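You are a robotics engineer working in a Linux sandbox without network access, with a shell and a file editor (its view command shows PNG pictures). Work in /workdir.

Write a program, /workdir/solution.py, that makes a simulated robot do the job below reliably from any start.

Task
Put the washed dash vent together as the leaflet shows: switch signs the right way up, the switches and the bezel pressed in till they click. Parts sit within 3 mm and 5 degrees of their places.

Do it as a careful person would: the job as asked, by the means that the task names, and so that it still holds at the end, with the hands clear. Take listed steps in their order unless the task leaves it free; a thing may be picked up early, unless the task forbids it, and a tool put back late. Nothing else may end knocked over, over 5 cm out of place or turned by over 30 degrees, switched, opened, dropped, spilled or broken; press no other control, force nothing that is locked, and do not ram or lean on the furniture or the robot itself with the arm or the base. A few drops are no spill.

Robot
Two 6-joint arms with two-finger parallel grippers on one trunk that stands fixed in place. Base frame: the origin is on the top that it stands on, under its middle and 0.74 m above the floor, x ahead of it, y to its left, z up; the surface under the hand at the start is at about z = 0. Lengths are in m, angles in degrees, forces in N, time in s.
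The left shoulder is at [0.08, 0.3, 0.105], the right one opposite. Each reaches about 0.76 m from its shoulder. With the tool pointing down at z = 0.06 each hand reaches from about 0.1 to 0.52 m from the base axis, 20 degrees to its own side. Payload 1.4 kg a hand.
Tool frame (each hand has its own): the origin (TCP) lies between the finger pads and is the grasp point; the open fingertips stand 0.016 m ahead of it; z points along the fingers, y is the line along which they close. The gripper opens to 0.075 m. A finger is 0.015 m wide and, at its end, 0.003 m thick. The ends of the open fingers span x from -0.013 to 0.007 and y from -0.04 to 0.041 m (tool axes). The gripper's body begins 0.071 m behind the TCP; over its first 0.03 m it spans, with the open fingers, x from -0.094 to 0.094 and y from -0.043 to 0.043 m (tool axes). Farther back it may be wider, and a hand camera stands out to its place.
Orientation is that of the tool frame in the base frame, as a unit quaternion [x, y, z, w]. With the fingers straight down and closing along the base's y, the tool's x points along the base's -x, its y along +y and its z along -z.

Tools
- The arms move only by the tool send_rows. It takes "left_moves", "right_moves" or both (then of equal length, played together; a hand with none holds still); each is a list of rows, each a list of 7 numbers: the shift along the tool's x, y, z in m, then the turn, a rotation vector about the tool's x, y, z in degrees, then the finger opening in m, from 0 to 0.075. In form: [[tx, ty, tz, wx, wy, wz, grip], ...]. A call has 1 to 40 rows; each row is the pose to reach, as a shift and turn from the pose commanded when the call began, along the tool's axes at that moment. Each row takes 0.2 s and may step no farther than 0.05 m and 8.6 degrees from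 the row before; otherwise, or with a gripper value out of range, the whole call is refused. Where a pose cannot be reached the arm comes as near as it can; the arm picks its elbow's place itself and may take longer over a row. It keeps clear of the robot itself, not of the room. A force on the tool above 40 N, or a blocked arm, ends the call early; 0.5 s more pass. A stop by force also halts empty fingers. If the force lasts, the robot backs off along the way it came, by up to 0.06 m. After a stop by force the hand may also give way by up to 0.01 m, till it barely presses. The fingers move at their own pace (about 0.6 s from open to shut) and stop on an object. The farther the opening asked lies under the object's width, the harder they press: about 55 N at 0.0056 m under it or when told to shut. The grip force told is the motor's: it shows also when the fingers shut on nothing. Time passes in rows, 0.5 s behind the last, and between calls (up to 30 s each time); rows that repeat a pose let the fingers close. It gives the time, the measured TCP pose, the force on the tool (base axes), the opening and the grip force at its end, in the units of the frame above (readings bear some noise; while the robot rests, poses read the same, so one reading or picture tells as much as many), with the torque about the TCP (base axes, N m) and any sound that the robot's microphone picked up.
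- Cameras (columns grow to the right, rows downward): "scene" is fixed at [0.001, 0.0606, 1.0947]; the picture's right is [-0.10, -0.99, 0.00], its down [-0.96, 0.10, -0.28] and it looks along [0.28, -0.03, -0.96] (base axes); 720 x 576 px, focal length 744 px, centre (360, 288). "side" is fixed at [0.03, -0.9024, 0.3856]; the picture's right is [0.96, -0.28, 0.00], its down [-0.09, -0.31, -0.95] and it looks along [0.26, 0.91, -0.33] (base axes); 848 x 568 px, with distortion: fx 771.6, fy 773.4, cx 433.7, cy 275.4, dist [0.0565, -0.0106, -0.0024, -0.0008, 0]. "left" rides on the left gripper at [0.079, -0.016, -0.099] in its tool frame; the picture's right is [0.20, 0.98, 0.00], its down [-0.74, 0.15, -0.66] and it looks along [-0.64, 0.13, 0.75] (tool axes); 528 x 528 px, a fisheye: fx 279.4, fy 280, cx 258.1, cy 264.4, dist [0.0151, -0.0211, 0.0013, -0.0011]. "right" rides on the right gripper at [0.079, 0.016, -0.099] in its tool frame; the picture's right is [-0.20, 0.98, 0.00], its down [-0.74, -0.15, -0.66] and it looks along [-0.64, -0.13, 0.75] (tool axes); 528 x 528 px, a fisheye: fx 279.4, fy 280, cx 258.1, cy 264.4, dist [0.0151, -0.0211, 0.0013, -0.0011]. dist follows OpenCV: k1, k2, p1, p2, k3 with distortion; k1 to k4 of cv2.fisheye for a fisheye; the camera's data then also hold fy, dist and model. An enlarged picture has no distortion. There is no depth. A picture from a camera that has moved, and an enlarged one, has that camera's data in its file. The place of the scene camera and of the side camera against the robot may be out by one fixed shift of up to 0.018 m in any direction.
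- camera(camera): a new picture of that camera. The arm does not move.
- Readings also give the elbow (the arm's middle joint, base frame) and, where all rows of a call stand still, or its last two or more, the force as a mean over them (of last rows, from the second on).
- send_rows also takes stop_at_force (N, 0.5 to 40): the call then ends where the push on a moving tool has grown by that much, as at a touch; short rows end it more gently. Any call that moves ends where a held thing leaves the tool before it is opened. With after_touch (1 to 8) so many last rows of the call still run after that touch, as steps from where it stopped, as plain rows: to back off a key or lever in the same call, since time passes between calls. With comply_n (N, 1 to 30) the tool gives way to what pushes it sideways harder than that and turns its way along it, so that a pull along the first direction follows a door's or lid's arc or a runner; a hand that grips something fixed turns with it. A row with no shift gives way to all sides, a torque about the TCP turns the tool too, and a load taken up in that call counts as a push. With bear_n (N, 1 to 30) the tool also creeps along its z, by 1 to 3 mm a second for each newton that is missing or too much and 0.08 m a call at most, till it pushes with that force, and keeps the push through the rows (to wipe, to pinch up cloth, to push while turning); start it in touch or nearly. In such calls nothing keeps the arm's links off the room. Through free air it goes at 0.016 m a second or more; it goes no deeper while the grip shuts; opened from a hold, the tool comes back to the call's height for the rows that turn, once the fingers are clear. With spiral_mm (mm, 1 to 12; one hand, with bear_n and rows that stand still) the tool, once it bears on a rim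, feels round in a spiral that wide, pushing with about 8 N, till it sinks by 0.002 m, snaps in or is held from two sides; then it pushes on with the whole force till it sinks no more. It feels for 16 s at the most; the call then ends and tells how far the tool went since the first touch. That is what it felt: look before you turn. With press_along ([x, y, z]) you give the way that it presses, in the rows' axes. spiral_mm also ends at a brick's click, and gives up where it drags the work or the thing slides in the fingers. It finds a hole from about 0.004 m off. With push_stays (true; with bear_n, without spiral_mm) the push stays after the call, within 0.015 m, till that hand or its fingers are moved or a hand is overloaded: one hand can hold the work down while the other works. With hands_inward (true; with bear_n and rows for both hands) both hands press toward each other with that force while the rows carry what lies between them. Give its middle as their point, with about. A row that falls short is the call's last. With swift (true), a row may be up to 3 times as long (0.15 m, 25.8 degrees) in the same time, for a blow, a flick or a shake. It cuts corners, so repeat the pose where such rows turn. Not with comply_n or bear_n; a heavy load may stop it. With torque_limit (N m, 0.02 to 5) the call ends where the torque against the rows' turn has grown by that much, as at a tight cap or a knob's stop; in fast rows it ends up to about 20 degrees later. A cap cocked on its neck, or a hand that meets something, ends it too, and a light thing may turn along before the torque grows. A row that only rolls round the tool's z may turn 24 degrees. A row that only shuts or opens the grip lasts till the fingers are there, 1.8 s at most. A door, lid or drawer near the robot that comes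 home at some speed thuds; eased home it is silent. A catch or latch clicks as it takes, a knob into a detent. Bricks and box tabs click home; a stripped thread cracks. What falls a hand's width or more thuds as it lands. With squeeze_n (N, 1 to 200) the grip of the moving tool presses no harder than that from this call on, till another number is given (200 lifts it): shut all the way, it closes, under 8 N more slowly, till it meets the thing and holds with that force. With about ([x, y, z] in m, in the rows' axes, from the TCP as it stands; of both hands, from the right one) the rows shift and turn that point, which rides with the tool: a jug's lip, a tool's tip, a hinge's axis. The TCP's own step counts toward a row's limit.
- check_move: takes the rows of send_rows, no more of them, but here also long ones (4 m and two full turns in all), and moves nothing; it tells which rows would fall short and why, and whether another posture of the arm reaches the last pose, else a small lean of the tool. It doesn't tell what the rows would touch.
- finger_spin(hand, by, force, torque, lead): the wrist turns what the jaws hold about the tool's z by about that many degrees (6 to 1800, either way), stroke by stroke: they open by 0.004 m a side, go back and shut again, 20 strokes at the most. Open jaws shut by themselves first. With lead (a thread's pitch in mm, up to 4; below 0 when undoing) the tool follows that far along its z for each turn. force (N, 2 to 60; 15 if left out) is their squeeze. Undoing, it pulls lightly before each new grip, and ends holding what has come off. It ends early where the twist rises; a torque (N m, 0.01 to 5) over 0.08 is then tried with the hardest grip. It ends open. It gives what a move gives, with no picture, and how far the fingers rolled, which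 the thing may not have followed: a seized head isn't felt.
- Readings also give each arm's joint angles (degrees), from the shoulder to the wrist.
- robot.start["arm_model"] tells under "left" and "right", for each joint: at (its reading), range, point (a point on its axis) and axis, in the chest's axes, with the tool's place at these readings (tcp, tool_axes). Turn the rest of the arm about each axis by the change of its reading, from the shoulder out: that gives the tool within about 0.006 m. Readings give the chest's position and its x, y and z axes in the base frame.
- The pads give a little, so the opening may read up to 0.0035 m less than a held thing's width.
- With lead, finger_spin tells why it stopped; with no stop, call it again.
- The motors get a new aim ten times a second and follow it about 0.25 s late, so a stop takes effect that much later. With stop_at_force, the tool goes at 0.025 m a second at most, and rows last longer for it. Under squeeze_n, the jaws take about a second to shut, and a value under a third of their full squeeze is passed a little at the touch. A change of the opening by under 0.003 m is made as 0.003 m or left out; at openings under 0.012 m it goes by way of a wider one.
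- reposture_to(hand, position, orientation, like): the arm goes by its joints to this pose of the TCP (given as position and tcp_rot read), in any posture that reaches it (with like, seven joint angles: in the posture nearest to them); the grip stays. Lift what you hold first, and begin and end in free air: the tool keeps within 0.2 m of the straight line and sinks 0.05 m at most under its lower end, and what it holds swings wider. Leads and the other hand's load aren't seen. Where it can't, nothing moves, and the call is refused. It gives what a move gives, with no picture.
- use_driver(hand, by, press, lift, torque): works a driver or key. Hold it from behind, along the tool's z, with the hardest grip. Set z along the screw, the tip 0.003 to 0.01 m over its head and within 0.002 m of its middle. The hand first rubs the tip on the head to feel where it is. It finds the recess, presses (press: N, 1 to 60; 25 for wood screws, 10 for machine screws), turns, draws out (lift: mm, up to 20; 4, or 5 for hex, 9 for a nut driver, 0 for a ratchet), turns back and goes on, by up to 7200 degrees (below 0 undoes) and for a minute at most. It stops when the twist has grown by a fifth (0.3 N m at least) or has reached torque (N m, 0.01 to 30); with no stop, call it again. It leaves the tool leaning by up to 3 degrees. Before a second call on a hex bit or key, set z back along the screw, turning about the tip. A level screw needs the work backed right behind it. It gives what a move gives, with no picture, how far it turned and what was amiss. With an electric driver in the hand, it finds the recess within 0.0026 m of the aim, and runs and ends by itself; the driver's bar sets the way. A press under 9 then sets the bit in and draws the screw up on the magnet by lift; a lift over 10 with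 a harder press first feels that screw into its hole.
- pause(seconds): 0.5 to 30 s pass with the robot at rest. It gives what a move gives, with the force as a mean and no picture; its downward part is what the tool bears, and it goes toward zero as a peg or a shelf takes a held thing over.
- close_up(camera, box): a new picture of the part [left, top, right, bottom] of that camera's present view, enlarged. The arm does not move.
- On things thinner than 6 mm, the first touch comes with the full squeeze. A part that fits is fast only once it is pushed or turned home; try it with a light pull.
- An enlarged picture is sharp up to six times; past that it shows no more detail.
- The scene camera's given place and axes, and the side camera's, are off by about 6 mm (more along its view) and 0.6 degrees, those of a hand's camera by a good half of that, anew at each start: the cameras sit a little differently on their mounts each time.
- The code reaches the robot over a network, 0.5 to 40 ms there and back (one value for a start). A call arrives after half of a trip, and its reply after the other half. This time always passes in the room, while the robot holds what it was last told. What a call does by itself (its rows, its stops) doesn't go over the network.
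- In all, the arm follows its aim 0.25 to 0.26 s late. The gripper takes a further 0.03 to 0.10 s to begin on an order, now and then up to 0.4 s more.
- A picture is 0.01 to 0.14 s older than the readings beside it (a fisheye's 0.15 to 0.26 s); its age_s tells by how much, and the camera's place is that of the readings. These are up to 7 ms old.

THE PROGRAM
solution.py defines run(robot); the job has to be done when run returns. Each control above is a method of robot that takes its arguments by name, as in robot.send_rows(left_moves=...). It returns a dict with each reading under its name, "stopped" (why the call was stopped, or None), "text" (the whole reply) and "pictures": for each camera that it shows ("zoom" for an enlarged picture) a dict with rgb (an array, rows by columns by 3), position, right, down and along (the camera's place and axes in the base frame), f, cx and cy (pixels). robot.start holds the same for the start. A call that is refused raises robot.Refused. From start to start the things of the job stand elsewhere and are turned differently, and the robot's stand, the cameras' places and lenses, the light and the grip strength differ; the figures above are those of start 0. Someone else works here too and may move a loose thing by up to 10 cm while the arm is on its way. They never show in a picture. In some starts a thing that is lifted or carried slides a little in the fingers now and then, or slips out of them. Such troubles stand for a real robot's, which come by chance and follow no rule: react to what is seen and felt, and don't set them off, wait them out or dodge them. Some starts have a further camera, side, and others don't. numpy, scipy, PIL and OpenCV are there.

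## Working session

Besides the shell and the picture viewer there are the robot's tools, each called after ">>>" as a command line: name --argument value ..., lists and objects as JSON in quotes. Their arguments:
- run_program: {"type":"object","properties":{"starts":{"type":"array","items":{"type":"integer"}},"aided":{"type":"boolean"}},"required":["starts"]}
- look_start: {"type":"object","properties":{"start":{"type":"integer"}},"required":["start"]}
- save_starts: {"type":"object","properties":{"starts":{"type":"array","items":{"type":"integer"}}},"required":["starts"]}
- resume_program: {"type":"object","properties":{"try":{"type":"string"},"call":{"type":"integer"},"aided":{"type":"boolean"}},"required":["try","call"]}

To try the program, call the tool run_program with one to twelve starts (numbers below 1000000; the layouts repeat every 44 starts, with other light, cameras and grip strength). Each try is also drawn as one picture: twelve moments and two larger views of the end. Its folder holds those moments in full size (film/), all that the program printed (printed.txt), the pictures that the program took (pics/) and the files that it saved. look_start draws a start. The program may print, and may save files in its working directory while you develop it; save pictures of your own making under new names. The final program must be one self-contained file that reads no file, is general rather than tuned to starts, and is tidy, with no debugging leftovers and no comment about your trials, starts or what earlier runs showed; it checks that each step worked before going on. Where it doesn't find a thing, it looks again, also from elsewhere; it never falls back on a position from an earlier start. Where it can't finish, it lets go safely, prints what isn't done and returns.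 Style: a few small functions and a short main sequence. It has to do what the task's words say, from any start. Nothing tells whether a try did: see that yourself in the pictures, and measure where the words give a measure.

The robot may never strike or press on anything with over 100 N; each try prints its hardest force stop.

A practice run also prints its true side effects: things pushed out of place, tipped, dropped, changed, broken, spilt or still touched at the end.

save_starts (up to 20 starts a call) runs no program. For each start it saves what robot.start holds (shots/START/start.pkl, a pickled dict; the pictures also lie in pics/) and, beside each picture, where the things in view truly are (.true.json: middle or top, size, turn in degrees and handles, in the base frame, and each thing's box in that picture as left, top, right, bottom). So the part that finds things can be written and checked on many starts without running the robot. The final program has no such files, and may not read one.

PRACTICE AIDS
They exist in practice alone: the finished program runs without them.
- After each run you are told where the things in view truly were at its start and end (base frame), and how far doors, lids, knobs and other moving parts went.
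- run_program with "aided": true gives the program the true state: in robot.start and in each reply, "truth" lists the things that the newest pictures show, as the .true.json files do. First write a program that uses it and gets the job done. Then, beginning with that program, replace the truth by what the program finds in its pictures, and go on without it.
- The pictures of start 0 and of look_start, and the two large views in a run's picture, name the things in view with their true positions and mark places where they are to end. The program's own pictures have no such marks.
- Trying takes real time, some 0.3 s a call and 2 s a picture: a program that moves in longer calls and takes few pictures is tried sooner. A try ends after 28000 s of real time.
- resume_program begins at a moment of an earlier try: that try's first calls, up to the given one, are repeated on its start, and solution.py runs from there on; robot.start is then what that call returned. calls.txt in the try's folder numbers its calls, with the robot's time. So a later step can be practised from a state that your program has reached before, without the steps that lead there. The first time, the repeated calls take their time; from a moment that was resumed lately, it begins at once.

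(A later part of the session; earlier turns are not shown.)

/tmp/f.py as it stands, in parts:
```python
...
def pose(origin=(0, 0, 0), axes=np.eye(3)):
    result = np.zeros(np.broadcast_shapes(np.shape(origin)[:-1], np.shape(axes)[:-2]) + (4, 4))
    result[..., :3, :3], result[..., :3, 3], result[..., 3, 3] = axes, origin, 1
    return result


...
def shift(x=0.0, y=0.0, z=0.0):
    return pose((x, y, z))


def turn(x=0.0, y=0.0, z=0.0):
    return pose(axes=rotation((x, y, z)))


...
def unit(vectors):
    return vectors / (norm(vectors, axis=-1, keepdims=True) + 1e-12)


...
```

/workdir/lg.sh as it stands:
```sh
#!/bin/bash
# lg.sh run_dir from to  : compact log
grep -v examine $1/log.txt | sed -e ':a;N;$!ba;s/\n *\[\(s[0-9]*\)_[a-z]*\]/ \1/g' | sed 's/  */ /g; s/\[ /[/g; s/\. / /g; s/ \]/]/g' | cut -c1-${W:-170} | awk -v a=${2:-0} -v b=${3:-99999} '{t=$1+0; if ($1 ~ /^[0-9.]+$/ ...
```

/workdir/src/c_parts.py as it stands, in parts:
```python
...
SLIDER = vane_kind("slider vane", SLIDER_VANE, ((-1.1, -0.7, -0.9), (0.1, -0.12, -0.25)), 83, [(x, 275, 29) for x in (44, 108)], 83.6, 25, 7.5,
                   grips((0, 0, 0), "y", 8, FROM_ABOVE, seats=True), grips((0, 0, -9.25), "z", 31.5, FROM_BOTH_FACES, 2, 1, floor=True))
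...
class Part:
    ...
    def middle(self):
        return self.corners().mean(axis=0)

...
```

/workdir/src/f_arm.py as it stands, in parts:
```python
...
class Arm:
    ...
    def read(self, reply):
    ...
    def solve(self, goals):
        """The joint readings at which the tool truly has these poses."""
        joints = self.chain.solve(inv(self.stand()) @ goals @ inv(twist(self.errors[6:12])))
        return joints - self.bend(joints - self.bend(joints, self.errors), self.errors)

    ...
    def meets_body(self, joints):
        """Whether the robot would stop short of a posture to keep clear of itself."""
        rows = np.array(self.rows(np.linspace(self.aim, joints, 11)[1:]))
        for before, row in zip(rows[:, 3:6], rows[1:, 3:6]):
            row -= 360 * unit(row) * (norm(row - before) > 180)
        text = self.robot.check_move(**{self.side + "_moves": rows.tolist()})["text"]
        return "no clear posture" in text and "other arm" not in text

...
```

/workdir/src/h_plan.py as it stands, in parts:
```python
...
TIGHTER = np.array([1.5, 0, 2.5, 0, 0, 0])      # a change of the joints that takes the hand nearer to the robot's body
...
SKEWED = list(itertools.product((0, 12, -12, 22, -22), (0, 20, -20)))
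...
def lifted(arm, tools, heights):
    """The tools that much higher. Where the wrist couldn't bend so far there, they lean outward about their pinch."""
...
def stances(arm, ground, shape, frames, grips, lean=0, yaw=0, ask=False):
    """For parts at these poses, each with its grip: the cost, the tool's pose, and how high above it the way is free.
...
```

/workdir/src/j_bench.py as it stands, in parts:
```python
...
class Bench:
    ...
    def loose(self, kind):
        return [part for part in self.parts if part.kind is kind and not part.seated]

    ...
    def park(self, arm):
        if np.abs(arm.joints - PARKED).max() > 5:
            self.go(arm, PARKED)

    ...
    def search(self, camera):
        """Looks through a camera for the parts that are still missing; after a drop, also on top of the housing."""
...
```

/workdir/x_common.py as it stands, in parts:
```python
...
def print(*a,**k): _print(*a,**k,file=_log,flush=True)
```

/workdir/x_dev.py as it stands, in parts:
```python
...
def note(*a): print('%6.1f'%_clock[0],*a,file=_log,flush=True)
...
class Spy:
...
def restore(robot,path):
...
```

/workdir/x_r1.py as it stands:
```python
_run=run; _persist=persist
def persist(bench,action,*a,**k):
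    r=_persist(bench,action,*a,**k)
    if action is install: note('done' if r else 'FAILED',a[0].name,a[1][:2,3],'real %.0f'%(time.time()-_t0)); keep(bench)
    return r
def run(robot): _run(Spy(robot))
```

```bash
cd /workdir && cat src/b_shape.py; W=175 ./lg.sh runs/049_start70 0 100000 | grep -A400 "done slider" | grep -v "locate\|guises\|sight any\|register" | head -70 | cut -c1-190
```

```text
# ---------------------------------------------------------------- shapes

class Block:
    """A convex solid."""

    def __init__(self, corners):
        hull = ConvexHull(corners)
        self.corners = hull.points[hull.vertices]
        self.planes = np.unique(hull.equations.round(5), axis=0)
        self.edges, self.rings = [], []
        for face, (simplex, others) in enumerate(zip(hull.simplices, hull.neighbors)):
            for skipped, other in enumerate(others):
                one, two = hull.equations[face, :3], hull.equations[other, :3]
                if other > face and one @ two < 0.9999:
                    self.edges.append((*hull.points[np.delete(simplex, skipped)], one, two))

    def depth(self, points):
        return -(points @ self.planes[:, :3].T + self.planes[:, 3]).max(axis=1)

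    def hides(self, points, eye):
        start = points @ self.planes[:, :3].T + self.planes[:, 3] + 0.05
        slope = (eye - points) @ self.planes[:, :3].T + 1e-9
        crossing = -start / slope
        enter = np.where(slope < 0, crossing, 0).max(axis=1)
        return np.maximum(enter, 0) < np.where(slope > 0, crossing, 1).min(axis=1)


class Plate:
    """A flat top with holes, seen from above. Outlines are lists of (x, y)."""

    def __init__(self, outline, holes, top, bottom):
        self.top, self.bottom, self.low = top, bottom, np.min(outline, axis=0) - 1
        self.corners = np.array([(x, y, z) for x, y in outline for z in (top, bottom)])
        self.solid = np.zeros(self.cell(np.max(outline, axis=0) + 1)[::-1], np.uint8)
        self.rings = [np.c_[ring, np.full(len(ring), top)] for ring in [outline] + holes]
        self.edges, up = [], np.array([0, 0, 1.0])
        for number, ring in enumerate([outline] + holes):
            cv2.fillPoly(self.solid, [self.cell(np.array(ring))], 1 if number == 0 else 2)
            self.edges += [(np.r_[a, top], np.r_[b, top], up, up) for a, b in zip(ring, np.roll(ring, -1, axis=0))]

    def cell(self, points):
        return np.round((points - self.low) * 4).astype(np.int32)

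    def under(self, points):
        """What lies under each point: 0 nothing, 1 the plate, 2 a hole in it."""
        column, row = np.clip(self.cell(points[:, :2]), 0, np.array(self.solid.shape[::-1]) - 1).T
        return self.solid[row, column]

    def depth(self, points):
        return np.full(len(points), -np.inf)

    def pierced(self, points):
        """Whether any of the points lies well inside it."""
        solid = np.all([self.under(points + corner) == 1 for corner in box(4, 4, 0)], axis=0)
        return (solid & (points[:, 2] < self.top - 3)).any()

    def hides(self, points, eye):
        part = (self.top - points[:, 2]) / (eye[2] - points[:, 2] + 1e-9)
        crossed = self.under(points + part[:, None] * (eye - points))
        return (points[:, 2] < self.top - 0.05) & ((crossed == 1) | (crossed == 0) & (self.under(points) > 0))


class Shape:
    """Solids, with points spaced along their edges."""

    def __init__(self, *solids, spacing=1.0):
        self.solids, rows = solids, []
        self.corners = np.vstack([solid.corners for solid in solids])
        for solid in solids:
            for start, end, one, two in solid.edges:
                count = max(1, round(norm(end - start) / spacing))
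                points = start + np.outer((np.arange(count) + 0.5) / count, end - start)
                for other in solids:
                    if other is not solid:
                        points = points[other.depth(points) < -0.02]
                rows += [np.r_[point, unit(end - start), one, two] for point in points]
        self.points, self.along, self.one, self.two = np.hsplit(np.array(rows).reshape(-1, 12), 4)
        self.sharp = (self.one * self.two).sum(axis=1) < 0.6
        self.sharp |= (self.one == self.two).all(axis=1)

    def hides(self, points, eye):
        return np.any([solid.hides(points, eye) for solid in self.solids], axis=0)

    def showing(self, eye):
        """Which edge points show from that place."""
        sight = unit(eye - self.points)
        one, two = (sight * self.one).sum(axis=1) > 0.02, (sight * self.two).sum(axis=1) > 0.02
        seen = np.flatnonzero((one ^ two) | (one & two & self.sharp))
        return seen[~self.hides(self.points[seen], eye)]


def box(x, y, z):
    """Corners of a box; a side is given by its two ends or, about zero, by its length."""
    return np.array(list(itertools.product(*[(-s / 2, s / 2) if np.isscalar(s) else s for s in (x, y, z)])), float)


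def around(points, margin):
    """The corners of a box that holds these points with a margin."""
    return box(*zip(points.min(axis=0) - margin, points.max(axis=0) + margin))


def oblong(x, y, size_x, size_y, radius=0.0):
    arc = np.radians(np.linspace(0, 90, 5 if radius else 1))
    ring = []
    for quarter, (sign_x, sign_y) in enumerate(((1, 1), (-1, 1), (-1, -1), (1, -1))):
        middle = np.array([x + sign_x * (size_x / 2 - radius), y + sign_y * (size_y / 2 - radius)])
        ring += [middle + radius * np.array([np.cos(a), np.sin(a)]) for a in arc + quarter * np.pi / 2]
    return ring


def circle(x, y, radius, sides=12):
    return [np.array([x + radius * np.cos(a), y + radius * np.sin(a)]) for a in np.arange(sides) * 2 * np.pi / sides]


def notched(x, y, size_x, size_y, notches_x, depth_x, notches_y, depth_y, width):
    """An oblong with notches that run out along x (at the given y) and along y (at the given x)."""
    ring = []
    for sign in (1, -1):
        for half, other, notches, depth, order in ((size_x / 2, size_y / 2, notches_x, depth_x, 1),
                                                   (size_y / 2, size_x / 2, notches_y, depth_y, -1)):
            side = [(half, -other)]
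            for at in notches:
                side += [(half, at - width / 2), (half + depth, at - width / 2),
                         (half + depth, at + width / 2), (half, at + width / 2)]
            ring += [np.array([x, y]) + sign * np.array((a, b) if order == 1 else (-b, a)) for a, b in side]
    return ring

 478.9 done slider vane [0 67.] real 825
 478.9 state 3149
 478.9 plan slider vane cost 27.4 first 19.5
 478.9 pick slider vane right [-214.9 115.9 7.1] width 25.0 tool z [1.3 1.5 -9.8] (0, 0)
 499.2 sight slider vane 0.57 0.56 311 [-3.7 -3.2 0.5 1.5 0 -2.8] TRUE [-224 118 4.] err [-1.6 0.7 2.8] tilt 83/85 yaw 50 s060
 501.5 short None [88.2 46.8 47.7 74.1 93.1 38.3] [88.5 49.1 54.1 68.8 92.1 39]
 501.5 reach [-10.7 -0.8 -36.6 -1 -2.3 0.2] lag [0 0 0 0 0 0.] short [0.8 2.5 8.5 -10.8 -2.1 0.6]
 502.3 short None [88.2 46.9 47.7 74.1 93.1 38.3] [88.8 49.1 54.1 68.8 92.1 39]
 502.3 reach [-10.3 -0.6 -36.3 -1 -2.3 0.1] lag [0 0 0 0 0 0.] short [0.6 2.4 8.4 -10.8 -2.1 0.7]
 503.0 short None [88.2 46.9 47.7 74.1 93.1 38.3] [88.7 49.1 54.1 68.8 92.1 39]
 503.0 reach [-10.3 -0.5 -36.2 -1 -2.3 0.1] lag [0 0 0 0 0 0.] short [0.6 2.4 8.5 -10.8 -2.1 0.7]
 503.0 sight slider vane 0.58 0.57 308 [-0.5 -0.7 1.9 0.5 0.1 -1.2] TRUE [-224 118 4.] err [-2.1 -0 4.8] tilt 83/85 yaw 50 s061
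 504.0 short None [88.2 46.9 47.7 74.1 93.1 38.3] [88.2 50.3 55.3 67.3 91.2 38.4]
 504.0 reach [-12 -0.5 -50.8 -0.9 -3.5 0.2] lag [0 0 0 0 0 0.] short [-0 4.3 10.2 -14.1 -4.5 0.1]
 504.7 short None [88.2 46.9 47.8 74.1 93.1 38.3] [88.2 50.3 55.3 67.3 91.2 38.4]
 504.7 reach [-11.7 -0.5 -50.8 -0.9 -3.5 0.2] lag [0 0 0 0 0 0.] short [-0.1 4.3 10.1 -14.1 -4.5 0.1]
 505.4 short None [88.2 46.9 47.8 74.1 93.1 38.3] [88.2 50.3 55.3 67.3 91.2 38.4]
 505.4 reach [-11.7 -0.5 -50.7 -0.9 -3.5 0.2] lag [0 0 0 0 0 0.] short [-0.1 4.3 10.1 -14.1 -4.5 0.1]
 505.4 SETBACK Setback("the right hand doesn't get to the slider vane") [('persist', 1925), ('install', 1892), ('advance', 1862), ('pick', 1663)]
 509.2 plan slider vane cost 21.1 first 14.0
 509.2 pick slider vane left [-219.1 112 9.4] width 25.0 tool z [-3.5 -4.1 -8.5] (0, 0)
 531.5 sight slider vane 0.66 0.51 318 [4.8 4.4 -0.2 -1.8 -0.3 3.1] TRUE [-224 118 4.] err [2.8 4.3 4.3] tilt 83/84 yaw 50 s062
 535.1 short None [75.8 -49.9 146.4 60.5 66.2 -51.7] [76.9 -50.7 153.6 54.9 67.7 -50.8]
 535.1 reach [-17.9 2.3 -24.9 -0.6 -1.6 0.2] lag [0 0 0 0 0 0.] short [2.6 -0.2 9.7 -11.4 3.3 1.1]
 535.8 short None [75.9 -50.1 146.5 60.3 66.2 -51.7] [77 -50.5 153.6 54.9 67.6 -50.8]
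 535.8 reach [-18.1 2.4 -24.5 -0.7 -1.7 0.5] lag [0 0 0 0 0 0.] short [2.2 0 9.5 -11 3.3 1.1]
 536.5 short None [75.9 -50.1 146.5 60.3 66.2 -51.7] [77 -50 153.6 54.9 67.6 -50.8]
 536.5 reach [-18 2.4 -24.4 -0.7 -1.7 0.5] lag [0 0 0 0 0 0.] short [2.2 0 9.4 -11 3.3 1.1]
 536.5 sight slider vane 0.66 0.54 305 [0.3 1.4 -3.1 -0.6 0.1 0.7] TRUE [-224 118 4.] err [3.1 5.7 1.1] tilt 83/83 yaw 50 s063
 537.6 short None [75.9 -50.1 146.5 60.3 66.2 -51.7] [77.8 -50 157.6 50.9 68.4 -49.9]
 537.6 reach [-27.4 3.2 -40.1 -0.7 -2.4 0.6] lag [0 0 0 0 0 0.] short [4.9 0.1 15.3 -19.7 5.8 3.1]
 538.3 short None [75.9 -50.1 146.6 60.2 66.2 -51.7] [77.8 -50 157.6 50.9 68.4 -49.9]
 538.3 reach [-27.4 3.2 -40 -0.7 -2.4 0.6] lag [0 0 0 0 0 0.] short [4.9 0 15.3 -19.6 5.8 3.1]
 539.0 short None [75.9 -50.1 146.6 60.2 66.2 -51.7] [77.8 -50 157.6 50.9 68.4 -49.9]
 539.0 reach [-27.4 3.3 -40 -0.7 -2.4 0.6] lag [0 0 0 0 0 0.] short [4.9 0.1 15.3 -19.6 5.8 3.1]
 539.0 SETBACK Setback("the left hand doesn't get to the slider vane") [('persist', 1925), ('install', 1892), ('advance', 1862), ('pick', 1663)]
 548.9 plan slider vane cost 45.1 first 31.3
 548.9 pick slider vane left [-213.9 117.7 6.1] width 31.5 tool z [-3.1 -3.6 -8.8] (0, 0)
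 560.5 sight slider vane 0.69 0.62 319 [-2.3 -3.7 1.1 0.3 0.1 -0.6] TRUE [-224 118 4.] err [0.8 2 2.3] tilt 83/83 yaw 50 s064
 563.7 short None [87.7 -44.9 142.5 56 72 -38.7] [88.9 -44.9 153.2 44.7 71.2 -38.4]
 563.7 reach [-17.1 -0.1 -41 -0.8 0.4 -1] lag [0 0 0 0 0 0.] short [2.8 1.1 14.6 -24.2 -1.5 -0.2]
 564.5 short None [87.7 -44.9 142.5 56 72 -38.7] [88.9 -43.5 153.2 44.7 71.2 -39]
 564.5 reach [-17.1 -0.1 -41 -0.8 0.4 -1] lag [0 0 0 0 0 0.] short [2.8 1.1 14.6 -24.2 -1.5 -0.2]
 565.2 short None [87.7 -44.9 142.6 56 72 -38.7] [88.9 -43.5 153.2 44.7 71.2 -39]
 565.2 reach [-17.1 -0.1 -40.9 -0.7 0.4 -1] lag [0 0 0 0 0 0.] short [2.8 1.1 14.6 -24.1 -1.5 -0.2]
 565.2 sight slider vane 0.65 0.56 313 [1.3 1.1 0.7 0.5 -0 0.5] TRUE [-224 118 4.] err [2.1 3.2 3] tilt 83/84 yaw 50 s065
 566.1 short None [87.7 -44.9 142.6 56 72 -38.7] [88.9 -42.8 156.4 41.2 71.6 -39.4]
 566.1 reach [-25.4 -0.5 -53.9 -0.8 -0.1 -1] lag [0 0 0 0 0 0.] short [2.8 2.4 19.3 -31.9 -0.6 -0.7]
 566.8 short None [87.7 -45 142.6 56 72 -38.7] [88.9 -42.8 156.4 41.2 71.6 -39.4]
 566.8 reach [-25.4 -0.5 -53.8 -0.8 -0.1 -1] lag [0 0 0 0 0 0.] short [2.8 2.4 19.2 -31.9 -0.6 -0.7]
 567.6 short None [87.7 -45 142.6 56 72 -38.8] [88.9 -42.8 156.4 41.2 71.6 -39.4]
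 567.6 reach [-25.4 -0.4 -53.8 -0.7 -0.1 -1] lag [0 0 0 0 0 0.] short [2.8 2.4 19.2 -31.9 -0.5 -0.6]
 567.6 SETBACK Setback("the left hand doesn't get to the slider vane") [('persist', 1925), ('install', 1892), ('advance', 1862), ('pick', 1663)]
 578.9 survey [('beze', 164, 14, 17, 0.81), ('slid', -218, 113, 5, 0.44), ('haza', 327, -184, 28, 0.76), ('demi', 124, -403, 28, 0.8), ('lock', 165, -223, 30, 1.58), ('long', 
 601.8 sight slider vane 0.79 0.78 330 [1 0.3 -1.8 3.6 -0.7 0.2] TRUE [-224 118 4.] err [0.3 1.4 -0.1] tilt 83/81 yaw 50 s066
 611.7 plan slider vane cost 57.7 first 51.2
 611.7 pick slider vane left [-216.8 113.3 5.4] width 25.0 tool z [-2.2 -2.5 -9.4] (0, 0)
 623.6 sight slider vane 0.68 0.66 311 [-0.3 -0.3 1.2 2.7 0.5 0.9] TRUE [-224 118 4.] err [-0.1 1.1 2] tilt 83/83 yaw 50 s067
 626.8 short None [104.5 -28.1 143.4 43.1 81.7 -25.8] [104.5 -27.2 145 41.6 82.4 -25.5]
 626.8 reach [-3.5 -1.2 -4.1 0.3 -0.4 0.2] lag [0 0 0 0 0 0.] short [-0.7 0.4 1.4 -2.1 1.2 -0.2]
 627.5 short None [104.5 -28.1 143.4 43.1 81.7 -25.8] [103.9 -27.2 145 41.7 82.4 -26]
 627.5 reach [-3.4 -1.3 -4 0.3 -0.4 0.2] lag [0 0 0 0 0 0.] short [-0.7 0.4 1.4 -2.1 1.2 -0.2]
 628.3 short None [104.5 -28.1 143.4 43.1 81.7 -25.8] [103.9 -27.2 145 41.7 82.4 -26]
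 628.3 reach [-3.4 -1.3 -4 0.3 -0.4 0.2] lag [0 0 0 0 0 0.] short [-0.7 0.4 1.4 -2.1 1.2 -0.2]
 628.3 sight slider vane 0.60 0.59 314 [0.6 1.3 0.8 0 0.2 0.4] TRUE [-224 118 4.] err [0.5 2.4 2.9] tilt 83/83 yaw 50 s068
 629.3 short None [104.5 -28.1 143.4 43.1 81.7 -25.9] [104.3 -26 148.1 37.7 82.7 -25.2]
 629.3 reach [-9.6 -1 -18.6 0.4 -0.8 0.5] lag [0 0 0 0 0 0.] short [-0.2 2.3 5.9 -10.9 2.1 0.7]
 630.0 short None [104.5 -28.1 143.4 43 81.7 -25.9] [104.3 -26 148.1 37.7 82.7 -25.2]
 630.0 reach [-9.5 -1 -18.6 0.4 -0.8 0.5] lag [0 0 0 0 0 0.] short [-0.3 2.2 5.9 -10.9 2 0.7]
 630.8 short None [104.5 -28.1 143.4 43 81.7 -25.9] [104.3 -26 148.1 37.7 82.7 -25.2]
```

```bash
cd /workdir && grep -n "" runs/049_start70/calls.txt | sed -n '3150,3156p' | cut -c1-400; grep -c check_move runs/049_start70/calls.txt; awk '{print $3}' runs/049_start70/calls.txt | sort | uniq -c | sort -rn | head; grep -n "CALL" runs/049_start70/log.txt | tail -5 | cut -c1-600; grep -n "state\|done" runs/049_start70/log.txt
```

```text
3150:3150 479.4 s check_move
3151:3151 479.4 s check_move
3152:3152 479.5 s check_move
3153:3153 479.5 s check_move
3154:3154 479.5 s check_move
3155:3155 479.5 s check_move
3156:3156 479.5 s check_move
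3462
   4042 s
671: 970.8    CALL 3837 {} stopped in row 3 (right hand): the held thing left the tool; the commanded pose is now the measured one | right joints allow a turn about the tool's z of: [70.0, -170.0] / stopped in row 3 (right hand): the held thing left the tool; the commanded pose is now the measured one
736:1087.3    CALL 3986 {} stopped in row 4 (left hand): the force on the tool passed its limit at 41 N (the readings are from after the stop) (hand on the robot's body); the commanded pose is now the measured one | left joints allow a turn about the tool's z of: [70.0, -10.0] / stops so far: 1, the hardest at 41 N / stopped in row 4 (left hand): the force on the tool passed its limit at 41 N (the readings are from after the stop) (hand on the robot's body); the commanded pose is now the measured one
82: 121.1 done short vane [ 0. 86.] real 259
83: 121.1 state 1051
126: 190.9 done short vane [ 0. 48.] real 385
127: 190.9 state 1866
173: 252.9 done short vane [  0. -48.] real 492
174: 252.9 state 2365
219: 312.2 done short vane [  0. -86.] real 605
220: 312.2 state 3022
327: 478.9 done slider vane [ 0. 67.] real 825
328: 478.9 state 3149
757:1130.7 state 4042
```

View /workdir/runs/049_start70/film.png

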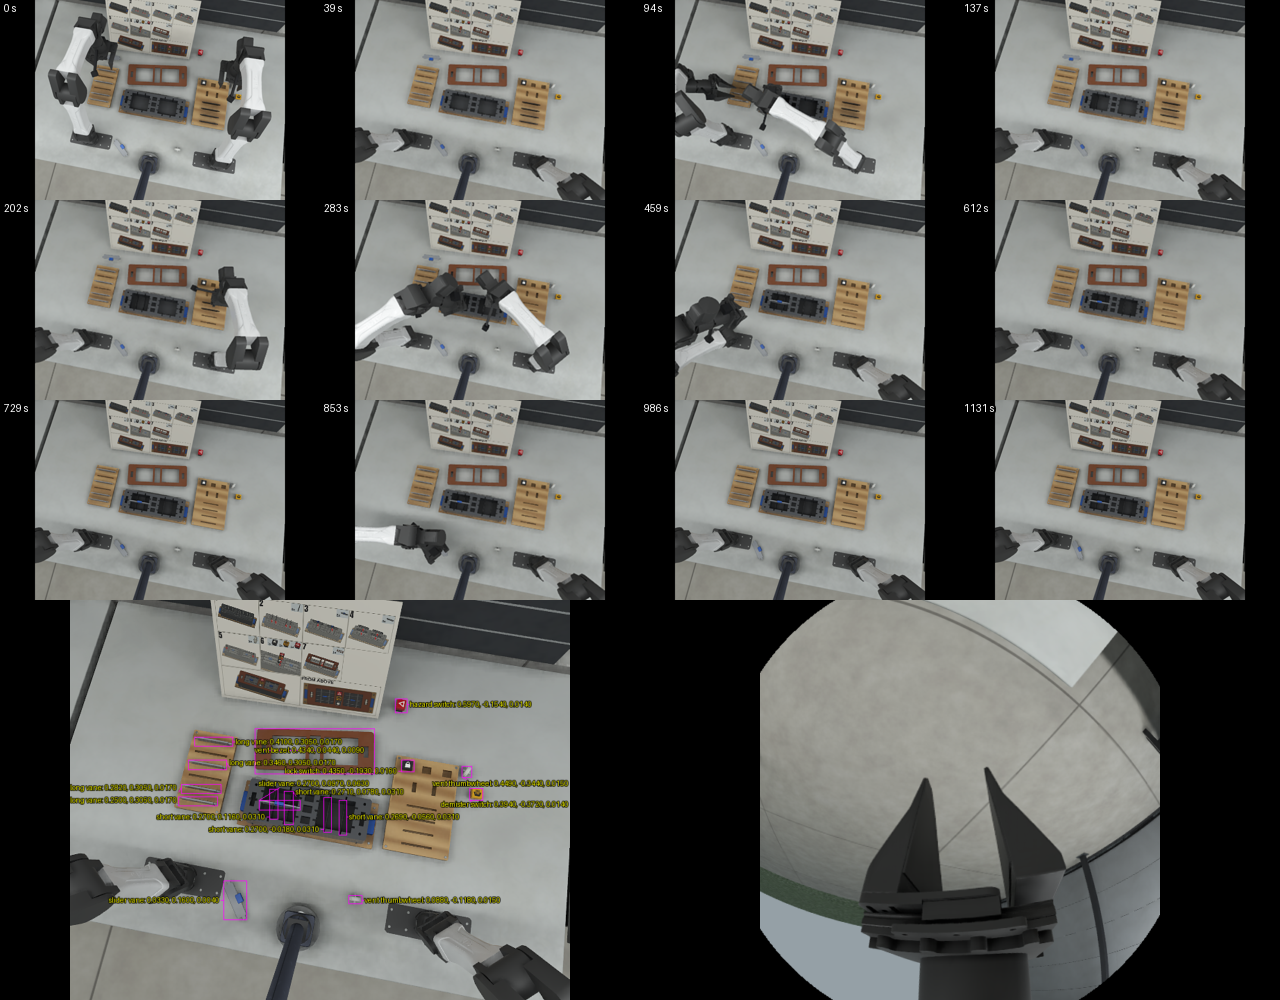

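```bash
cd /workdir && cat mkres.py build.py x_res.py; W=175 ./lg.sh runs/049_start70 0 100000 | grep -A600 "done slider" | grep "plan\|pick\|SETB\|closed" | cut -c1-130 | tail -42
```

```text
# mkres.py RUN STATE first [last]: a build that goes on from a saved state with JOB[first:last]
import sys,subprocess
run,state,first=sys.argv[1:4]; last=sys.argv[4] if len(sys.argv)>4 else ''
open('x_res.py','w').write('''
def run(robot):
    bench=restore(Spy(robot),'/workdir/runs/%s/state_%s.pkl'); bench.watcher=None
    for step in JOB[%s:%s]:
        if not persist(bench,install,*step,tries=4): break
    for arm in bench.arms: persist(bench,Bench.park,arm)
'''%(run,state,first,last))
subprocess.run('python3 build.py x_dev.py x_r1.py x_res.py',shell=True)
import sys,glob
parts=[f for f in sorted(glob.glob('/workdir/src/*.py'))]
txt='\n'.join(open(f).read().rstrip('\n')+'\n' for f in parts)
for extra in sys.argv[1:]: txt+='\n\n'+open(extra).read()
open('/workdir/solution.py','w').write(txt)
print(len(txt.splitlines()),'lines')
def run(robot):
    bench=restore(Spy(robot),'/workdir/runs/043_start44/state_3118.pkl'); bench.watcher=None
    for step in JOB[11:12]:
        if not persist(bench,install,*step,tries=12): break
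    for arm in bench.arms: persist(bench,Bench.park,arm)
 567.6 SETBACK Setback("the left hand doesn't get to the slider vane") [('persist', 1925), ('install', 1892), ('advance', 1862), (
 611.7 plan slider vane cost 57.7 first 51.2
 611.7 pick slider vane left [-216.8 113.3 5.4] width 25.0 tool z [-2.2 -2.5 -9.4] (0, 0)
 630.8 SETBACK Setback("the left hand doesn't get to the slider vane") [('persist', 1925), ('install', 1892), ('advance', 1862), (
 643.1 plan slider vane cost 51.2 first 37.5
 643.1 pick slider vane left [-216.5 114.4 7.8] width 31.5 tool z [-3.1 -3.6 -8.8] (0, 0)
 661.9 SETBACK Setback("the left hand doesn't get to the slider vane") [('persist', 1925), ('install', 1892), ('advance', 1862), (
 671.8 plan slider vane cost 53.0 first 39.3
 671.8 pick slider vane left [-213.2 115.3 8] width 31.5 tool z [-3.1 -3.7 -8.7] (0, 0)
 690.4 SETBACK Setback("the left hand doesn't get to the slider vane") [('persist', 1925), ('install', 1892), ('advance', 1862), (
 700.3 plan slider vane cost 57.1 first 43.4
 700.3 pick slider vane left [-214.1 116.5 7.8] width 31.5 tool z [-3.2 -3.7 -8.8] (0, 0)
 719.1 SETBACK Setback("the left hand doesn't get to the slider vane") [('persist', 1925), ('install', 1892), ('advance', 1862), (
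 778.1 plan slider vane cost 62.1 first 48.3
 778.1 pick slider vane left [-217.2 112.4 5.3] width 31.5 tool z [-3.2 -3.7 -8.7] (0, 0)
 796.8 SETBACK Setback("the left hand doesn't get to the slider vane") [('persist', 1925), ('install', 1892), ('advance', 1862), (
 806.7 plan slider vane cost 64.1 first 50.3
 806.7 pick slider vane left [-213.9 115.6 7.8] width 31.5 tool z [-3.2 -3.7 -8.7] (0, 0)
 825.3 SETBACK Setback("the left hand doesn't get to the slider vane") [('persist', 1925), ('install', 1892), ('advance', 1862), (
 835.2 plan slider vane cost 68.4 first 54.7
 835.2 pick slider vane left [-214.7 115.2 7.9] width 31.5 tool z [-3.1 -3.6 -8.8] (0, 0)
 854.5 SETBACK Setback("the left hand doesn't get to the slider vane") [('persist', 1925), ('install', 1892), ('advance', 1862), (
 864.4 plan slider vane cost 69.4 first 60.5
 864.4 pick slider vane left [-214.6 116.1 8] width 8.0 tool z [-3.1 -3.7 -8.8] (0, 0)
 885.6 closed 0.0 of 8.0
 886.6 SETBACK Setback('the left hand missed the slider vane') [('install', 1892), ('advance', 1862), ('pick', 1666), ('close_on',
 946.9 plan slider vane cost 47.3 first 34.8
 946.9 pick slider vane right [-218 112.7 5.1] width 25.0 tool z [-0 -0 -10.] (0, 0)
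 969.6 closed 23.4 of 25.0
 970.8 SETBACK Setback('the right arm was stopped (stopped in row 3 (right hand): the held thing left the tool; the commanded pose
1019.2 plan slider vane cost 37.6 first 25.2
1019.2 pick slider vane right [-228.9 122.9 4.9] width 25.0 tool z [-0 -0 -10.] (0, 0)
1033.5 SETBACK Setback('the right hand has no room at the slider vane') [('install', 1892), ('advance', 1862), ('pick', 1656), ('s
1036.6 plan slider vane cost 23.1 first 14.6
1036.6 pick slider vane left [-230.7 123.1 5.3] width 8.0 tool z [0.1 0.1 -10] (0, 0)
1062.0 SETBACK Setback("the left hand doesn't get to the slider vane") [('persist', 1925), ('install', 1892), ('advance', 1862), (
1070.1 plan slider vane cost 67.6 first 61.0
1070.1 pick slider vane left [-231.2 124.4 4.5] width 25.0 tool z [-1.4 -1.1 -9.8] (0, 0)
1087.3 SETBACK Setback("the left arm was stopped (stopped in row 4 (left hand): the force on the tool passed its limit at 41 N (th
1097.4 plan slider vane cost 69.4 first 55.7
1097.4 pick slider vane left [-226.4 124.2 8.5] width 31.5 tool z [-3.8 -2.9 -8.8] (0, 0)
1116.7 SETBACK Setback("the left hand doesn't get to the slider vane") [('persist', 1925), ('install', 1892), ('advance', 1862), (
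```

```bash
cd /workdir && cat > x_pr.py <<'E'
def run(robot):
    bench=restore(Spy(robot),'/workdir/runs/049_start70/state_3149.pkl'); bench.watcher=None
    L,R=bench.arms
    def txt(arm,j):
        rows = np.array(arm.rows(np.linspace(arm.aim, j, 11)[1:]))
        for before, row in zip(rows[:, 3:6], rows[1:, 3:6]):
            row -= 360 * unit(row) * (norm(row - before) > 180)
        note(arm.side,j,arm.meets_body(np.array(j)),robot.check_move(**{arm.side + "_moves": rows.tolist()})["text"][:700])
    Q=[(R,[88.2,50.3,55.3,67.3,91.2,38.4]),(L,[77.8,-50,157.6,50.9,68.4,-49.9]),(L,[88.9,-42.8,156.4,41.2,71.6,-39.4]),(L,[104.3,-26,148.1,37.7,82.7,-25.2])]
    note('joints',L.joints,R.joints)
    txt(*Q[0])
    for arm in bench.arms: bench.park(arm)
    for q in Q: txt(*q)
    part=bench.loose(SLIDER)[0]; part.frame=shift(-218,115,5)@turn(z=50)@pose(axes=(turn(z=-np.degrees(np.arctan2(part.frame[1,0],part.frame[0,0])))@part.frame)[:3,:3]) if 0 else part.frame
    note(part.frame, part.middle())
    ground=bench.ground(part); G=part.kind.grips; ax=part.frame@G['pose']; ok=np.flatnonzero((ax[:,2,2]<-0.5)&(abs(ax[:,2,1])<0.5))
    for arm in bench.arms:
        for skew in SKEWED:
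            c,t,l=stances(arm,ground,part.shape,np.repeat(part.frame[None],len(ok),0),G[ok],*skew)
            for i in np.argsort(c):
                if np.isfinite(c[i]):
                    lo,hi=arm.solve(t[i]),arm.solve(lifted(arm,t[i],l[i]))
                    note(arm.side,'%.1f'%c[i],skew,G[ok][i]['width'],G[ok][i]['pose'][:3,3].round(),(t[i,:3,2]*10).round(),lo.round(),[int(arm.meets_body(j)) for j in (lo,lo+TIGHTER,hi,hi+TIGHTER)])
E
python3 build.py x_dev.py x_r1.py x_pr.py
```

```text
2061 lines
```

>>> resume_program --try "runs/049_start70" --call 3149 --aided true

```text
start 70: the program ran to its end; ended at 486 s after 75 calls; force stops 0; side effects: none; picture: runs/050_start70/film.png
truly, at the start (base frame, m): short vane middle [0.24, -0.245, 0.016], turned -90.0 degrees; short vane middle [0.272, -0.245, 0.016], turned -90.0 degrees; short vane middle [0.304, -0.245, 0.016], turned -90.0 degrees; short vane middle [0.336, -0.245, 0.016], turned -90.0 degrees; long vane middle [0.25, 0.305, 0.017], turned -90.0 degrees; long vane middle [0.282, 0.305, 0.017], turned -90.0 degrees; long vane middle [0.346, 0.305, 0.017], turned -90.0 degrees; long vane middle [0.41, 0.305, 0.017], turned -90.0 degrees; slider vane middle [0.046, 0.148, 0.004], turned 50.0 degrees; slider vane middle [0.489, 0.302, 0.004], turned -86.0 degrees; vent thumbwheel middle [0.449, -0.344, 0.015], turned -115.0 degrees; vent thumbwheel middle [0.088, -0.118, 0.015], turned -177.0 degrees; hazard switch middle [0.597, -0.154, 0.014], turned -2.0 degrees; demister switch middle [0.394, -0.372, 0.014], turned 92.0 degrees; lock switch middle [0.435, -0.193, 0.016], turned -90.0 degrees; vent bezel middle [0.434, 0.044, 0.009], turned -81.0 degrees
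truly, at the end (base frame, m): short vane middle [0.27, 0.116, 0.031], turned -180.0 degrees; short vane middle [0.271, 0.078, 0.031], turned 180.0 degrees; short vane middle [0.269, -0.056, 0.031], turned 180.0 degrees; short vane middle [0.27, -0.018, 0.031], turned 0.0 degrees; long vane middle [0.25, 0.305, 0.017], turned -90.0 degrees; long vane middle [0.282, 0.305, 0.017], turned -90.0 degrees; long vane middle [0.346, 0.305, 0.017], turned -90.0 degrees; long vane middle [0.41, 0.305, 0.017], turned -90.0 degrees; slider vane middle [0.046, 0.148, 0.004], turned 50.0 degrees; slider vane middle [0.27, 0.097, 0.063], turned 90.0 degrees; vent thumbwheel middle [0.449, -0.344, 0.015], turned -115.0 degrees; vent thumbwheel middle [0.088, -0.118, 0.015], turned -177.0 degrees; hazard switch middle [0.597, -0.154, 0.014], turned -2.0 degrees; demister switch middle [0.394, -0.372, 0.014], turned 92.0 degrees; lock switch middle [0.435, -0.193, 0.016], turned -90.0 degrees; vent bezel middle [0.434, 0.044, 0.009], turned -81.0 degrees
```

```bash
cd /workdir && cut -c1-900 runs/050_start70/log.txt
```

```text
   0.0 joints [45.6  2.9 92.2 73.6 93.2 23.7] [-139.3   10.7   79.8   79.8   89.9   -0. ]
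   0.0 right [88.2, 50.3, 55.3, 67.3, 91.2, 38.4] False right hand would fall short: row 9, 10 (row 9: the arm would meet the other arm; short by 0.177 m and 18.0 degrees; no clear posture reaches the last pose from here)
 485.0 right [88.2, 50.3, 55.3, 67.3, 91.2, 38.4] True right hand would fall short: row 10 (row 10: the arm would meet the robot's body; short by 0.038 m and 4.0 degrees; no clear posture reaches the last pose from here)
 485.0 left [77.8, -50, 157.6, 50.9, 68.4, -49.9] True left hand would fall short: row 9, 10 (row 9: the arm would meet the robot's body; short by 0.04 m and 16.0 degrees; no clear posture reaches the last pose from here)
 485.0 left [88.9, -42.8, 156.4, 41.2, 71.6, -39.4] False left hand would fall short: row 9, 10 (row 9: the arm would meet the robot's body; short by 0.044 m and 16.0 degrees; another posture of the arm reaches the last pose)
 485.0 left [104.3, -26, 148.1, 37.7, 82.7, -25.2] True left hand would fall short: row 10 (row 10: the arm would meet the robot's body; short by 0.061 m and 19.0 degrees; no clear posture reaches the last pose from here; it does with the tool turned by [3.0, -29.0, 9.0] degrees about the base axes)
 485.0 [[   0.6   -0.1    0.8 -214.9]
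 [   0.8    0.    -0.6  115.9]
 [   0.     1.     0.1    7.1]
 [   0.     0.     0.     1. ]] [-219.9  120.3    6.3]
 485.0 left 16.6 (0, 0) 25.0 [ 35.  12. -13.] [-3. -4. -9.] [ 79. -50. 157.  51.  68. -49.] [1, 1, 0, 0]
 485.0 left 18.3 (0, 0) 31.5 [ 8. 10. -9.] [-4. -5. -8.] [ 77. -52. 160.  42.  60. -48.] [1, 1, 0, 0]
 485.0 left 25.1 (0, 0) 31.5 [ 7. 11. -9.] [-3. -4. -9.] [ 89. -43. 156.  42.  72. -39.] [0, 1, 0, 0]
 485.0 left 25.9 (0, 0) 25.0 [ 33.  13. -13.] [-2. -2. -9.] [ 92. -41. 153.  50.  79. -38.] [1, 1, 0, 0]
 485.0 left 27.4 (0, 0) 25.0 [-19.  11. -13.] [-4. -5. -8.] [ 90. -48. 160.  32.  66. -35.] [1, 1, 0, 0]
 485.0 left 31.1 (0, 0) 31.5 [ 4. 12. -9.] [-2. -2. -9.] [ 98. -33. 150.  43.  81. -32.] [1, 1, 0, 0]
 485.0 left 32.7 (0, 0) 25.0 [ 30.  14. -13.] [ -1.  -1. -10.] [100. -30. 148.  50.  86. -31.] [1, 1, 0, 0]
 485.0 left 32.9 (0, 0) 25.0 [-21.  12. -13.] [-3. -4. -9.] [ 98. -37. 154.  35.  75. -30.] [0, 1, 0, 0]
 485.0 left 34.8 (0, 0) 8.0 [-41.  11.  -8.] [-4. -5. -8.] [ 94. -41. 159.  25.  69. -30.] [1, 1, 0, 0]
 485.0 left 37.1 (0, 0) 31.5 [ 2. 13. -9.] [ -1.  -1. -10.] [104. -22. 145.  46.  87. -27.] [1, 1, 0, 0]
 485.0 left 37.1 (0, 0) 25.0 [ 28.  14. -13.] [  0.   0. -10.] [105. -18. 143.  53.  91. -26.] [1, 1, 0, 0]
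 485.0 left 42.5 (0, 0) 25.0 [-23.  13. -13.] [-2. -2. -9.] [104. -27. 148.  38.  82. -26.] [1, 1, 0, 0]
 485.0 left 43.2 (0, 0) 8.0 [-43.  12.  -8.] [-3. -4. -9.] [101. -31. 152.  30.  77. -27.] [0, 1, 0, 0]
 485.0 right 19.5 (0, 0) 25.0 [ 26.  14. -13.] [  1.   2. -10.] [89. 47. 60. 62. 94. 39.] [1, 1, 0, 0]
 485.0 right 22.0 (0, 0) 8.0 [45. 13. -8.] [ 2.  3. -9.] [ 89.  41.  70.  50. 101.  38.] [1, 1, 0, 0]
 485.0 right 25.1 (0, 0) 8.0 [48. 14. -8.] [  1.   2. -10.] [87. 51. 52. 66. 94. 37.] [1, 1, 0, 0]
```

```bash
cd /workdir && ls -d runs/*start26 runs/*start29 runs/*start73; for r in $(ls -d runs/*start26) runs/049_start73; do echo $r; grep "pick slider\|SETBACK\|done slider" $r/log.txt | cut -c1-150 | head -12; done; W=175 ./lg.sh runs/049_start70 946 972 | cut -c1-170
```

```text
runs/038_start26
runs/038_start29
runs/049_start73
runs/038_start26
 290.5 pick slider vane left [210.8 271.6   5.4] width 25.0 tool z [ -0.   0. -10.] (0, 0)
 394.9 pick slider vane left [ 2.4 70.5 75.3] width 8.0 tool z [ 0.1 -1.2 -9.9] (0, 0)
 463.8 done slider vane [ 0. 67.] real 778
 469.6 pick slider vane right [-217.9  113.3    3.6] width 8.0 tool z [ 3.2  3.8 -8.7] (0, 0)
 493.6 SETBACK Setback('the right hand has no room at the slider vane') [('install', 1837), ('advance', 1807), ('pick', 1608), ('stance', 1559)]
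 495.5 pick slider vane left [-216.1  114.1    3.1] width 25.0 tool z [-3.2 -3.7 -8.7] (0, 0)
 517.3 SETBACK Setback('the left hand has no room at the slider vane') [('install', 1837), ('advance', 1807), ('pick', 1608), ('stance', 1559)]
 521.4 pick slider vane right [-215.2  111.9    2.7] width 8.0 tool z [ 2.2  2.6 -9.4] (0, 0)
 543.4 SETBACK Setback('the right hand has no room at the slider vane') [('install', 1837), ('advance', 1807), ('pick', 1608), ('stance', 1559)]
 546.4 pick slider vane left [-216.8  113.9    2.6] width 25.0 tool z [-3.1 -3.6 -8.8] (0, 0)
 567.9 SETBACK Setback('the left hand has no room at the slider vane') [('install', 1837), ('advance', 1807), ('pick', 1608), ('stance', 1559)]
 598.3 pick slider vane left [-216.9  113.9    4.5] width 25.0 tool z [-2.3 -2.7 -9.4] (0, 0)
runs/049_start73
 357.0 pick slider vane right [-130.6  -48.7    6.4] width 25.0 tool z [-1.5  0.8 -9.9] (0, 0)
 456.3 done slider vane [ 0. 67.] real 787
 461.3 pick slider vane left [-228.    72.3    2.8] width 25.0 tool z [-1.5 -0.9 -9.8] (0, 0)
 579.4 done slider vane [  0. -67.] real 946
1253.7 done slider vane [ 0. 67.] real 1920
1256.1 done slider vane [  0. -67.] real 1924
1329.4 done slider vane [ 0. 67.] real 2009
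1331.5 done slider vane [  0. -67.] real 2012
 946.9 plan slider vane cost 47.3 first 34.8
 946.9 pick slider vane right [-218 112.7 5.1] width 25.0 tool z [-0 -0 -10.] (0, 0)
 960.1 locate right 0.93 0.93 500 [-0 -0.1 -0.1 0 -0 -0]
 960.1 sight any 0.55 0.53 first 0.57 0.53
 960.1 sight slider vane 0.57 0.53 327 [-0.9 1.1 0.7 0 -0.4 0.2] TRUE [-225 120 4.] err [-0.1 0.5 1.1] tilt 83/80 yaw 44 s085
 964.3 reach [0.6 -2.7 1.7 0.2 0.5 0.1] lag [1.3 0.9 0.2 -1 1.5 1.3] short [0.3 -0.1 -0.8 0 0.5 0.3]
 965.2 reach [-1.1 -1 -0.4 -0.1 0.1 0.1] lag [1 -0.1 -0.9 -0.1 1.2 0.8] short [0.4 0 0.1 -0.1 0.2 0.2]
 965.2 sight slider vane 0.63 0.57 319 [0 -0.2 -0.8 0.3 0.2 0.3] TRUE [-225 120 4.] err [-0.1 0.2 0.4] tilt 83/81 yaw 44 s086
 967.0 reach [-1.4 -1.2 -1.2 -0.1 0.1 0.2] lag [1.4 0.7 1.1 -1.3 1.3 0.1] short [0.4 0 0 -0.3 0.3 0.1]
 968.0 reach [-1 -1.4 -0.8 -0.1 0.2 0.2] lag [1.2 0.2 0.2 -0.9 0.9 0.4] short [0.5 0.1 0 -0.3 0.4 0.1]
 968.7 short None [90.4 45 64.5 68.3 86.8 46.7] [90.1 45.8 66.1 66.8 86.7 46.6]
 969.6 closed 23.4 of 25.0
 970.8 CALL 3837 {} stopped in row 3 (right hand): the held thing left the tool; the commanded pose is now the measured one | right joints allow a turn about the tool's z
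 970.8 short stopped in row 3 (right hand): the held thing left the tool; the commanded pose is now the measured one [90.2 42.7 63.6 69.5 86.1 46.6] [90.4 43.9 60.6 72.2 
 970.8 SETBACK Setback('the right arm was stopped (stopped in row 3 (right hand): the held thing left the tool; the commanded pose is now the measured one)') [('advance',
```

```bash
cd /workdir && cat > t61.py <<'E'
import glob,re,collections
B=collections.defaultdict(lambda:collections.Counter())
for f in glob.glob('runs/04[389]_start*/log.txt'):
    L=open(f).read().split('\n'); cost=None
    for i,l in enumerate(L):
        m=re.search(r'plan (.*) cost (\S+) first (\S+)',l)
        if m: cost=float(m[3])
        elif re.search(r'^\s*\S+ pick ',l):
            for l2 in L[i+1:]:
                if 'SETBACK' in l2: r='fail '+re.search(r'\((.)(.*?)\1',l2)[2].replace('left','').replace('right','')[:24]; break
                if re.search(r' (plan|seat|put down|hand over) ',l2) and 'inspect' not in l2: r='ok'; break
            B[None if cost is None else min(int(cost//3)*3,33)][r]+=1
            if cost is not None and cost>12 and '70' not in f: print(f[5:17],l[:90],cost,r)
            cost=None
        elif re.search(r' (seat|put down|hand over) ',l): cost=None
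for k in sorted(B,key=lambda k:-1 if k is None else k): print(k,dict(B[k]))
E
python3 t61.py
```

```text
043_start56/  784.3 pick thumbwheel left [-67.1 -76.6  15.3] width 9.0 tool z [ 2.9  0.4 -9.6] (-12, -2 14.8 ok
049_start73/  461.3 pick slider vane left [-228.    72.3    2.8] width 25.0 tool z [-1.5 -0.9 -9.8] (0, 15.2 ok
043_start44/  898.0 pick thumbwheel right [-145.9 -283.2   16.7] width 9.0 tool z [-3.9  0.3 -9.2] (-22 20.5 fail the  arm fell short (Non
043_start44/  905.1 pick thumbwheel right [-145.9 -283.2   16.7] width 9.0 tool z [-0.2 -6.  -8. ] (0,  22.9 fail the  hand doesn't get to
043_start44/  950.6 pick thumbwheel right [-144.7 -282.1   16. ] width 29.6 tool z [-1.4 -3.5 -9.3] (22 15.1 fail the  arm fell short (sto
043_start44/  972.9 pick thumbwheel right [-144.7 -282.1   16. ] width 29.6 tool z [-5.   0.2 -8.7] (0, 16.2 ok
049_start74/ 1744.5 pick bezel right [106.7 -31.9   9.8] width 46.0 tool z [ 2.8  2.  -9.4] (-12, 0) 18.8 fail the bezel is not where i
049_start74/ 1830.2 pick bezel left [106.5 -31.3  10.2] width 46.0 tool z [ 2.6  0.9 -9.6] (0, 20) 23.6 fail the bezel is not where i
049_start74/ 1870.9 pick bezel right [106.7 -31.8  10. ] width 46.0 tool z [-1.5  2.7 -9.5] (-12, -20) 22.0 fail the bezel is not where i
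049_start74/ 1920.3 pick bezel left [106.6 -31.8   9.8] width 46.0 tool z [ 2.  -2.8 -9.4] (12, -20) 25.2 fail the  hand missed the bez
049_start74/ 1946.3 pick bezel right [109.9 -25.1  10.6] width 46.0 tool z [ 2.5 -0.9 -9.6] (0, -20) 21.1 fail the  hand has no room at
049_start77/  918.6 pick thumbwheel right [-136.9 -240.8    9.4] width 28.0 tool z [ 0.4 -2.1 -9.8] (12 12.7 fail the thumbwheel doesn't l
048_start57/  416.9 pick slider vane right [-200.3   48.4    2.6] width 25.0 tool z [-0.8  3.1 -9.5] (0 17.8 ok
048_start63/  534.6 pick slider vane right [-192.9  101.9    4.3] width 8.0 tool z [ 1.3  4.7 -8.7] (0, 24.1 fail the  hand doesn't get to
048_start63/  566.9 pick slider vane left [-194.4  101.7    5.6] width 25.0 tool z [-0.5 -1.6 -9.9] (0, 19.3 fail the  hand missed the sli
048_start63/  630.0 pick slider vane left [-198.2  104.2    4.8] width 8.0 tool z [-1.1 -3.3 -9.4] (0,  35.7 ok
049_start67/  865.5 pick thumbwheel left [-144.8 -179.    13.7] width 9.0 tool z [ 0.6 -3.8 -9.2] (22,  26.4 ok
048_start88/ 1005.5 pick thumbwheel right [-145.5 -281.    15.2] width 9.0 tool z [-3.1 -2.3 -9.2] (-12 20.6 fail the  camera doesn't make
None {'ok': 422, "fail the slider vane doesn't ": 1, 'fail the  hand has no room at': 2, 'fail the hazard switch is not': 1, "fail the  hand doesn't get to": 2, 'fail the  arm fell short (Non': 4, 'fail the bezel is not where i': 11, "fail the hazard switch doesn'": 1, 'fail the  hand missed the sho': 1, "fail the  camera doesn't make": 1}
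0 {"fail the  hand doesn't get to": 3, 'ok': 70, 'fail the slider vane is not w': 1, 'fail the hazard switch is not': 2, 'fail the  hand has no room at': 1, "fail the  camera doesn't make": 1, 'fail the  arm was stopped (st': 1}
3 {'ok': 27}
6 {'ok': 16, 'fail the  hand has no room at': 2, 'fail the  hand missed the sho': 1}
9 {'fail the  hand has no room at': 1, 'ok': 2}
12 {'ok': 1, "fail the  hand doesn't get to": 2, "fail the thumbwheel doesn't l": 1}
15 {'ok': 3, 'fail the  arm fell short (sto': 1}
18 {'fail the  arm fell short (Non': 1, 'fail the bezel is not where i': 1, "fail the  hand doesn't get to": 1, 'fail the  hand missed the sli': 1, "fail the  camera doesn't make": 1}
21 {"fail the  hand doesn't get to": 1, 'fail the bezel is not where i': 2, 'fail the  hand has no room at': 1}
24 {'fail the  hand missed the bez': 1, 'fail the  hand has no room at': 1, "fail the  hand doesn't get to": 1, 'ok': 1}
27 {"fail the  hand doesn't get to": 1}
30 {"fail the  hand doesn't get to": 1}
33 {"fail the  hand doesn't get to": 8, 'fail the  hand missed the sli': 1, 'fail the  arm was stopped (st': 2, 'ok': 1}
```

```bash
cd /workdir && ls runs/049_start67/pics | awk -F_ '$1>=6560 && $1<6582' | tr '\n' ' '; cat runs/049_start67/pics/6567_zoom.json | head -c 700; ls runs/049_start67/pics | head -60 | tr '\n' ' '; cat x_sv.py | head -40
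```

```text
6565_scene.json 6565_scene.png 6566_zoom.json 6566_zoom.png 6567_zoom.json 6567_zoom.png 6569_left.json 6569_left.png 6570_zoom.json 6570_zoom.png 6580_scene.json 6580_scene.png 6581_zoom.json 6581_zoom.png {"position": [0.4061, 0.1522, 1.1119], "right": [-0.8166, 0.5772, 0.0], "down": [0.5527, 0.7819, -0.2883], "along": [-0.1664, -0.2354, -0.9576], "f": 3745.7, "cx": -948.0, "cy": -366.0, "age_s": 0.115}000_left.json 000_left.png 000_right.json 000_right.png 000_scene.json 000_scene.png 000_side.json 000_side.png 004_zoom.json 004_zoom.png 005_left.json 005_left.png 008_left.json 008_left.png 013_zoom.json 013_zoom.png 014_right.json 014_right.png 016_right.json 016_right.png 019_scene.json 019_scene.png 020_zoom.json 020_zoom.png 021_zoom.json 021_zoom.png 022_zoom.json 022_zoom.png 023_zoom.json 023_zoom.png 024_zoom.json 024_zoom.png 025_zoom.json 025_zoom.png 026_zoom.json 026_zoom.png 027_zoom.json 027_zoom.png 029_zoom.json 029_zoom.png 030_zoom.json 030_zoom.png 031_zoom.json 031_zoom.png 1462_right.json 1462_right.png 1463_zoom.json 1463_zoom.png 1465_zoom.json 1465_zoom.png 1471_zoom.json 1471_zoom.png 1473_right.json 1473_right.png 1476_left.json 1476_left.png 1477_zoom.json 1477_zoom.png 1478_zoom.json 1478_zoom.png def run(robot):
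    b=Bench(robot)
    for a in b.arms: b.park(a)
    b.survey(ALL); note('real %.0f'%(time.time()-_t0))
    pickle.dump([(p.kind.name,p.frame,p.score) for p in b.parts],open('parts.pkl','wb'))
    for a in b.arms: b.calibrate(a); note(a.mounted,a.mount[:3,3],np.sqrt(np.diag(a.doubt_at(shift(z=80)))))
    for k in (0,1):
        b.parts=[]; a=b.arms[k]; b.overlook(a,-90 if k else 110,a.sign*90); b.search(a,ALL)
```

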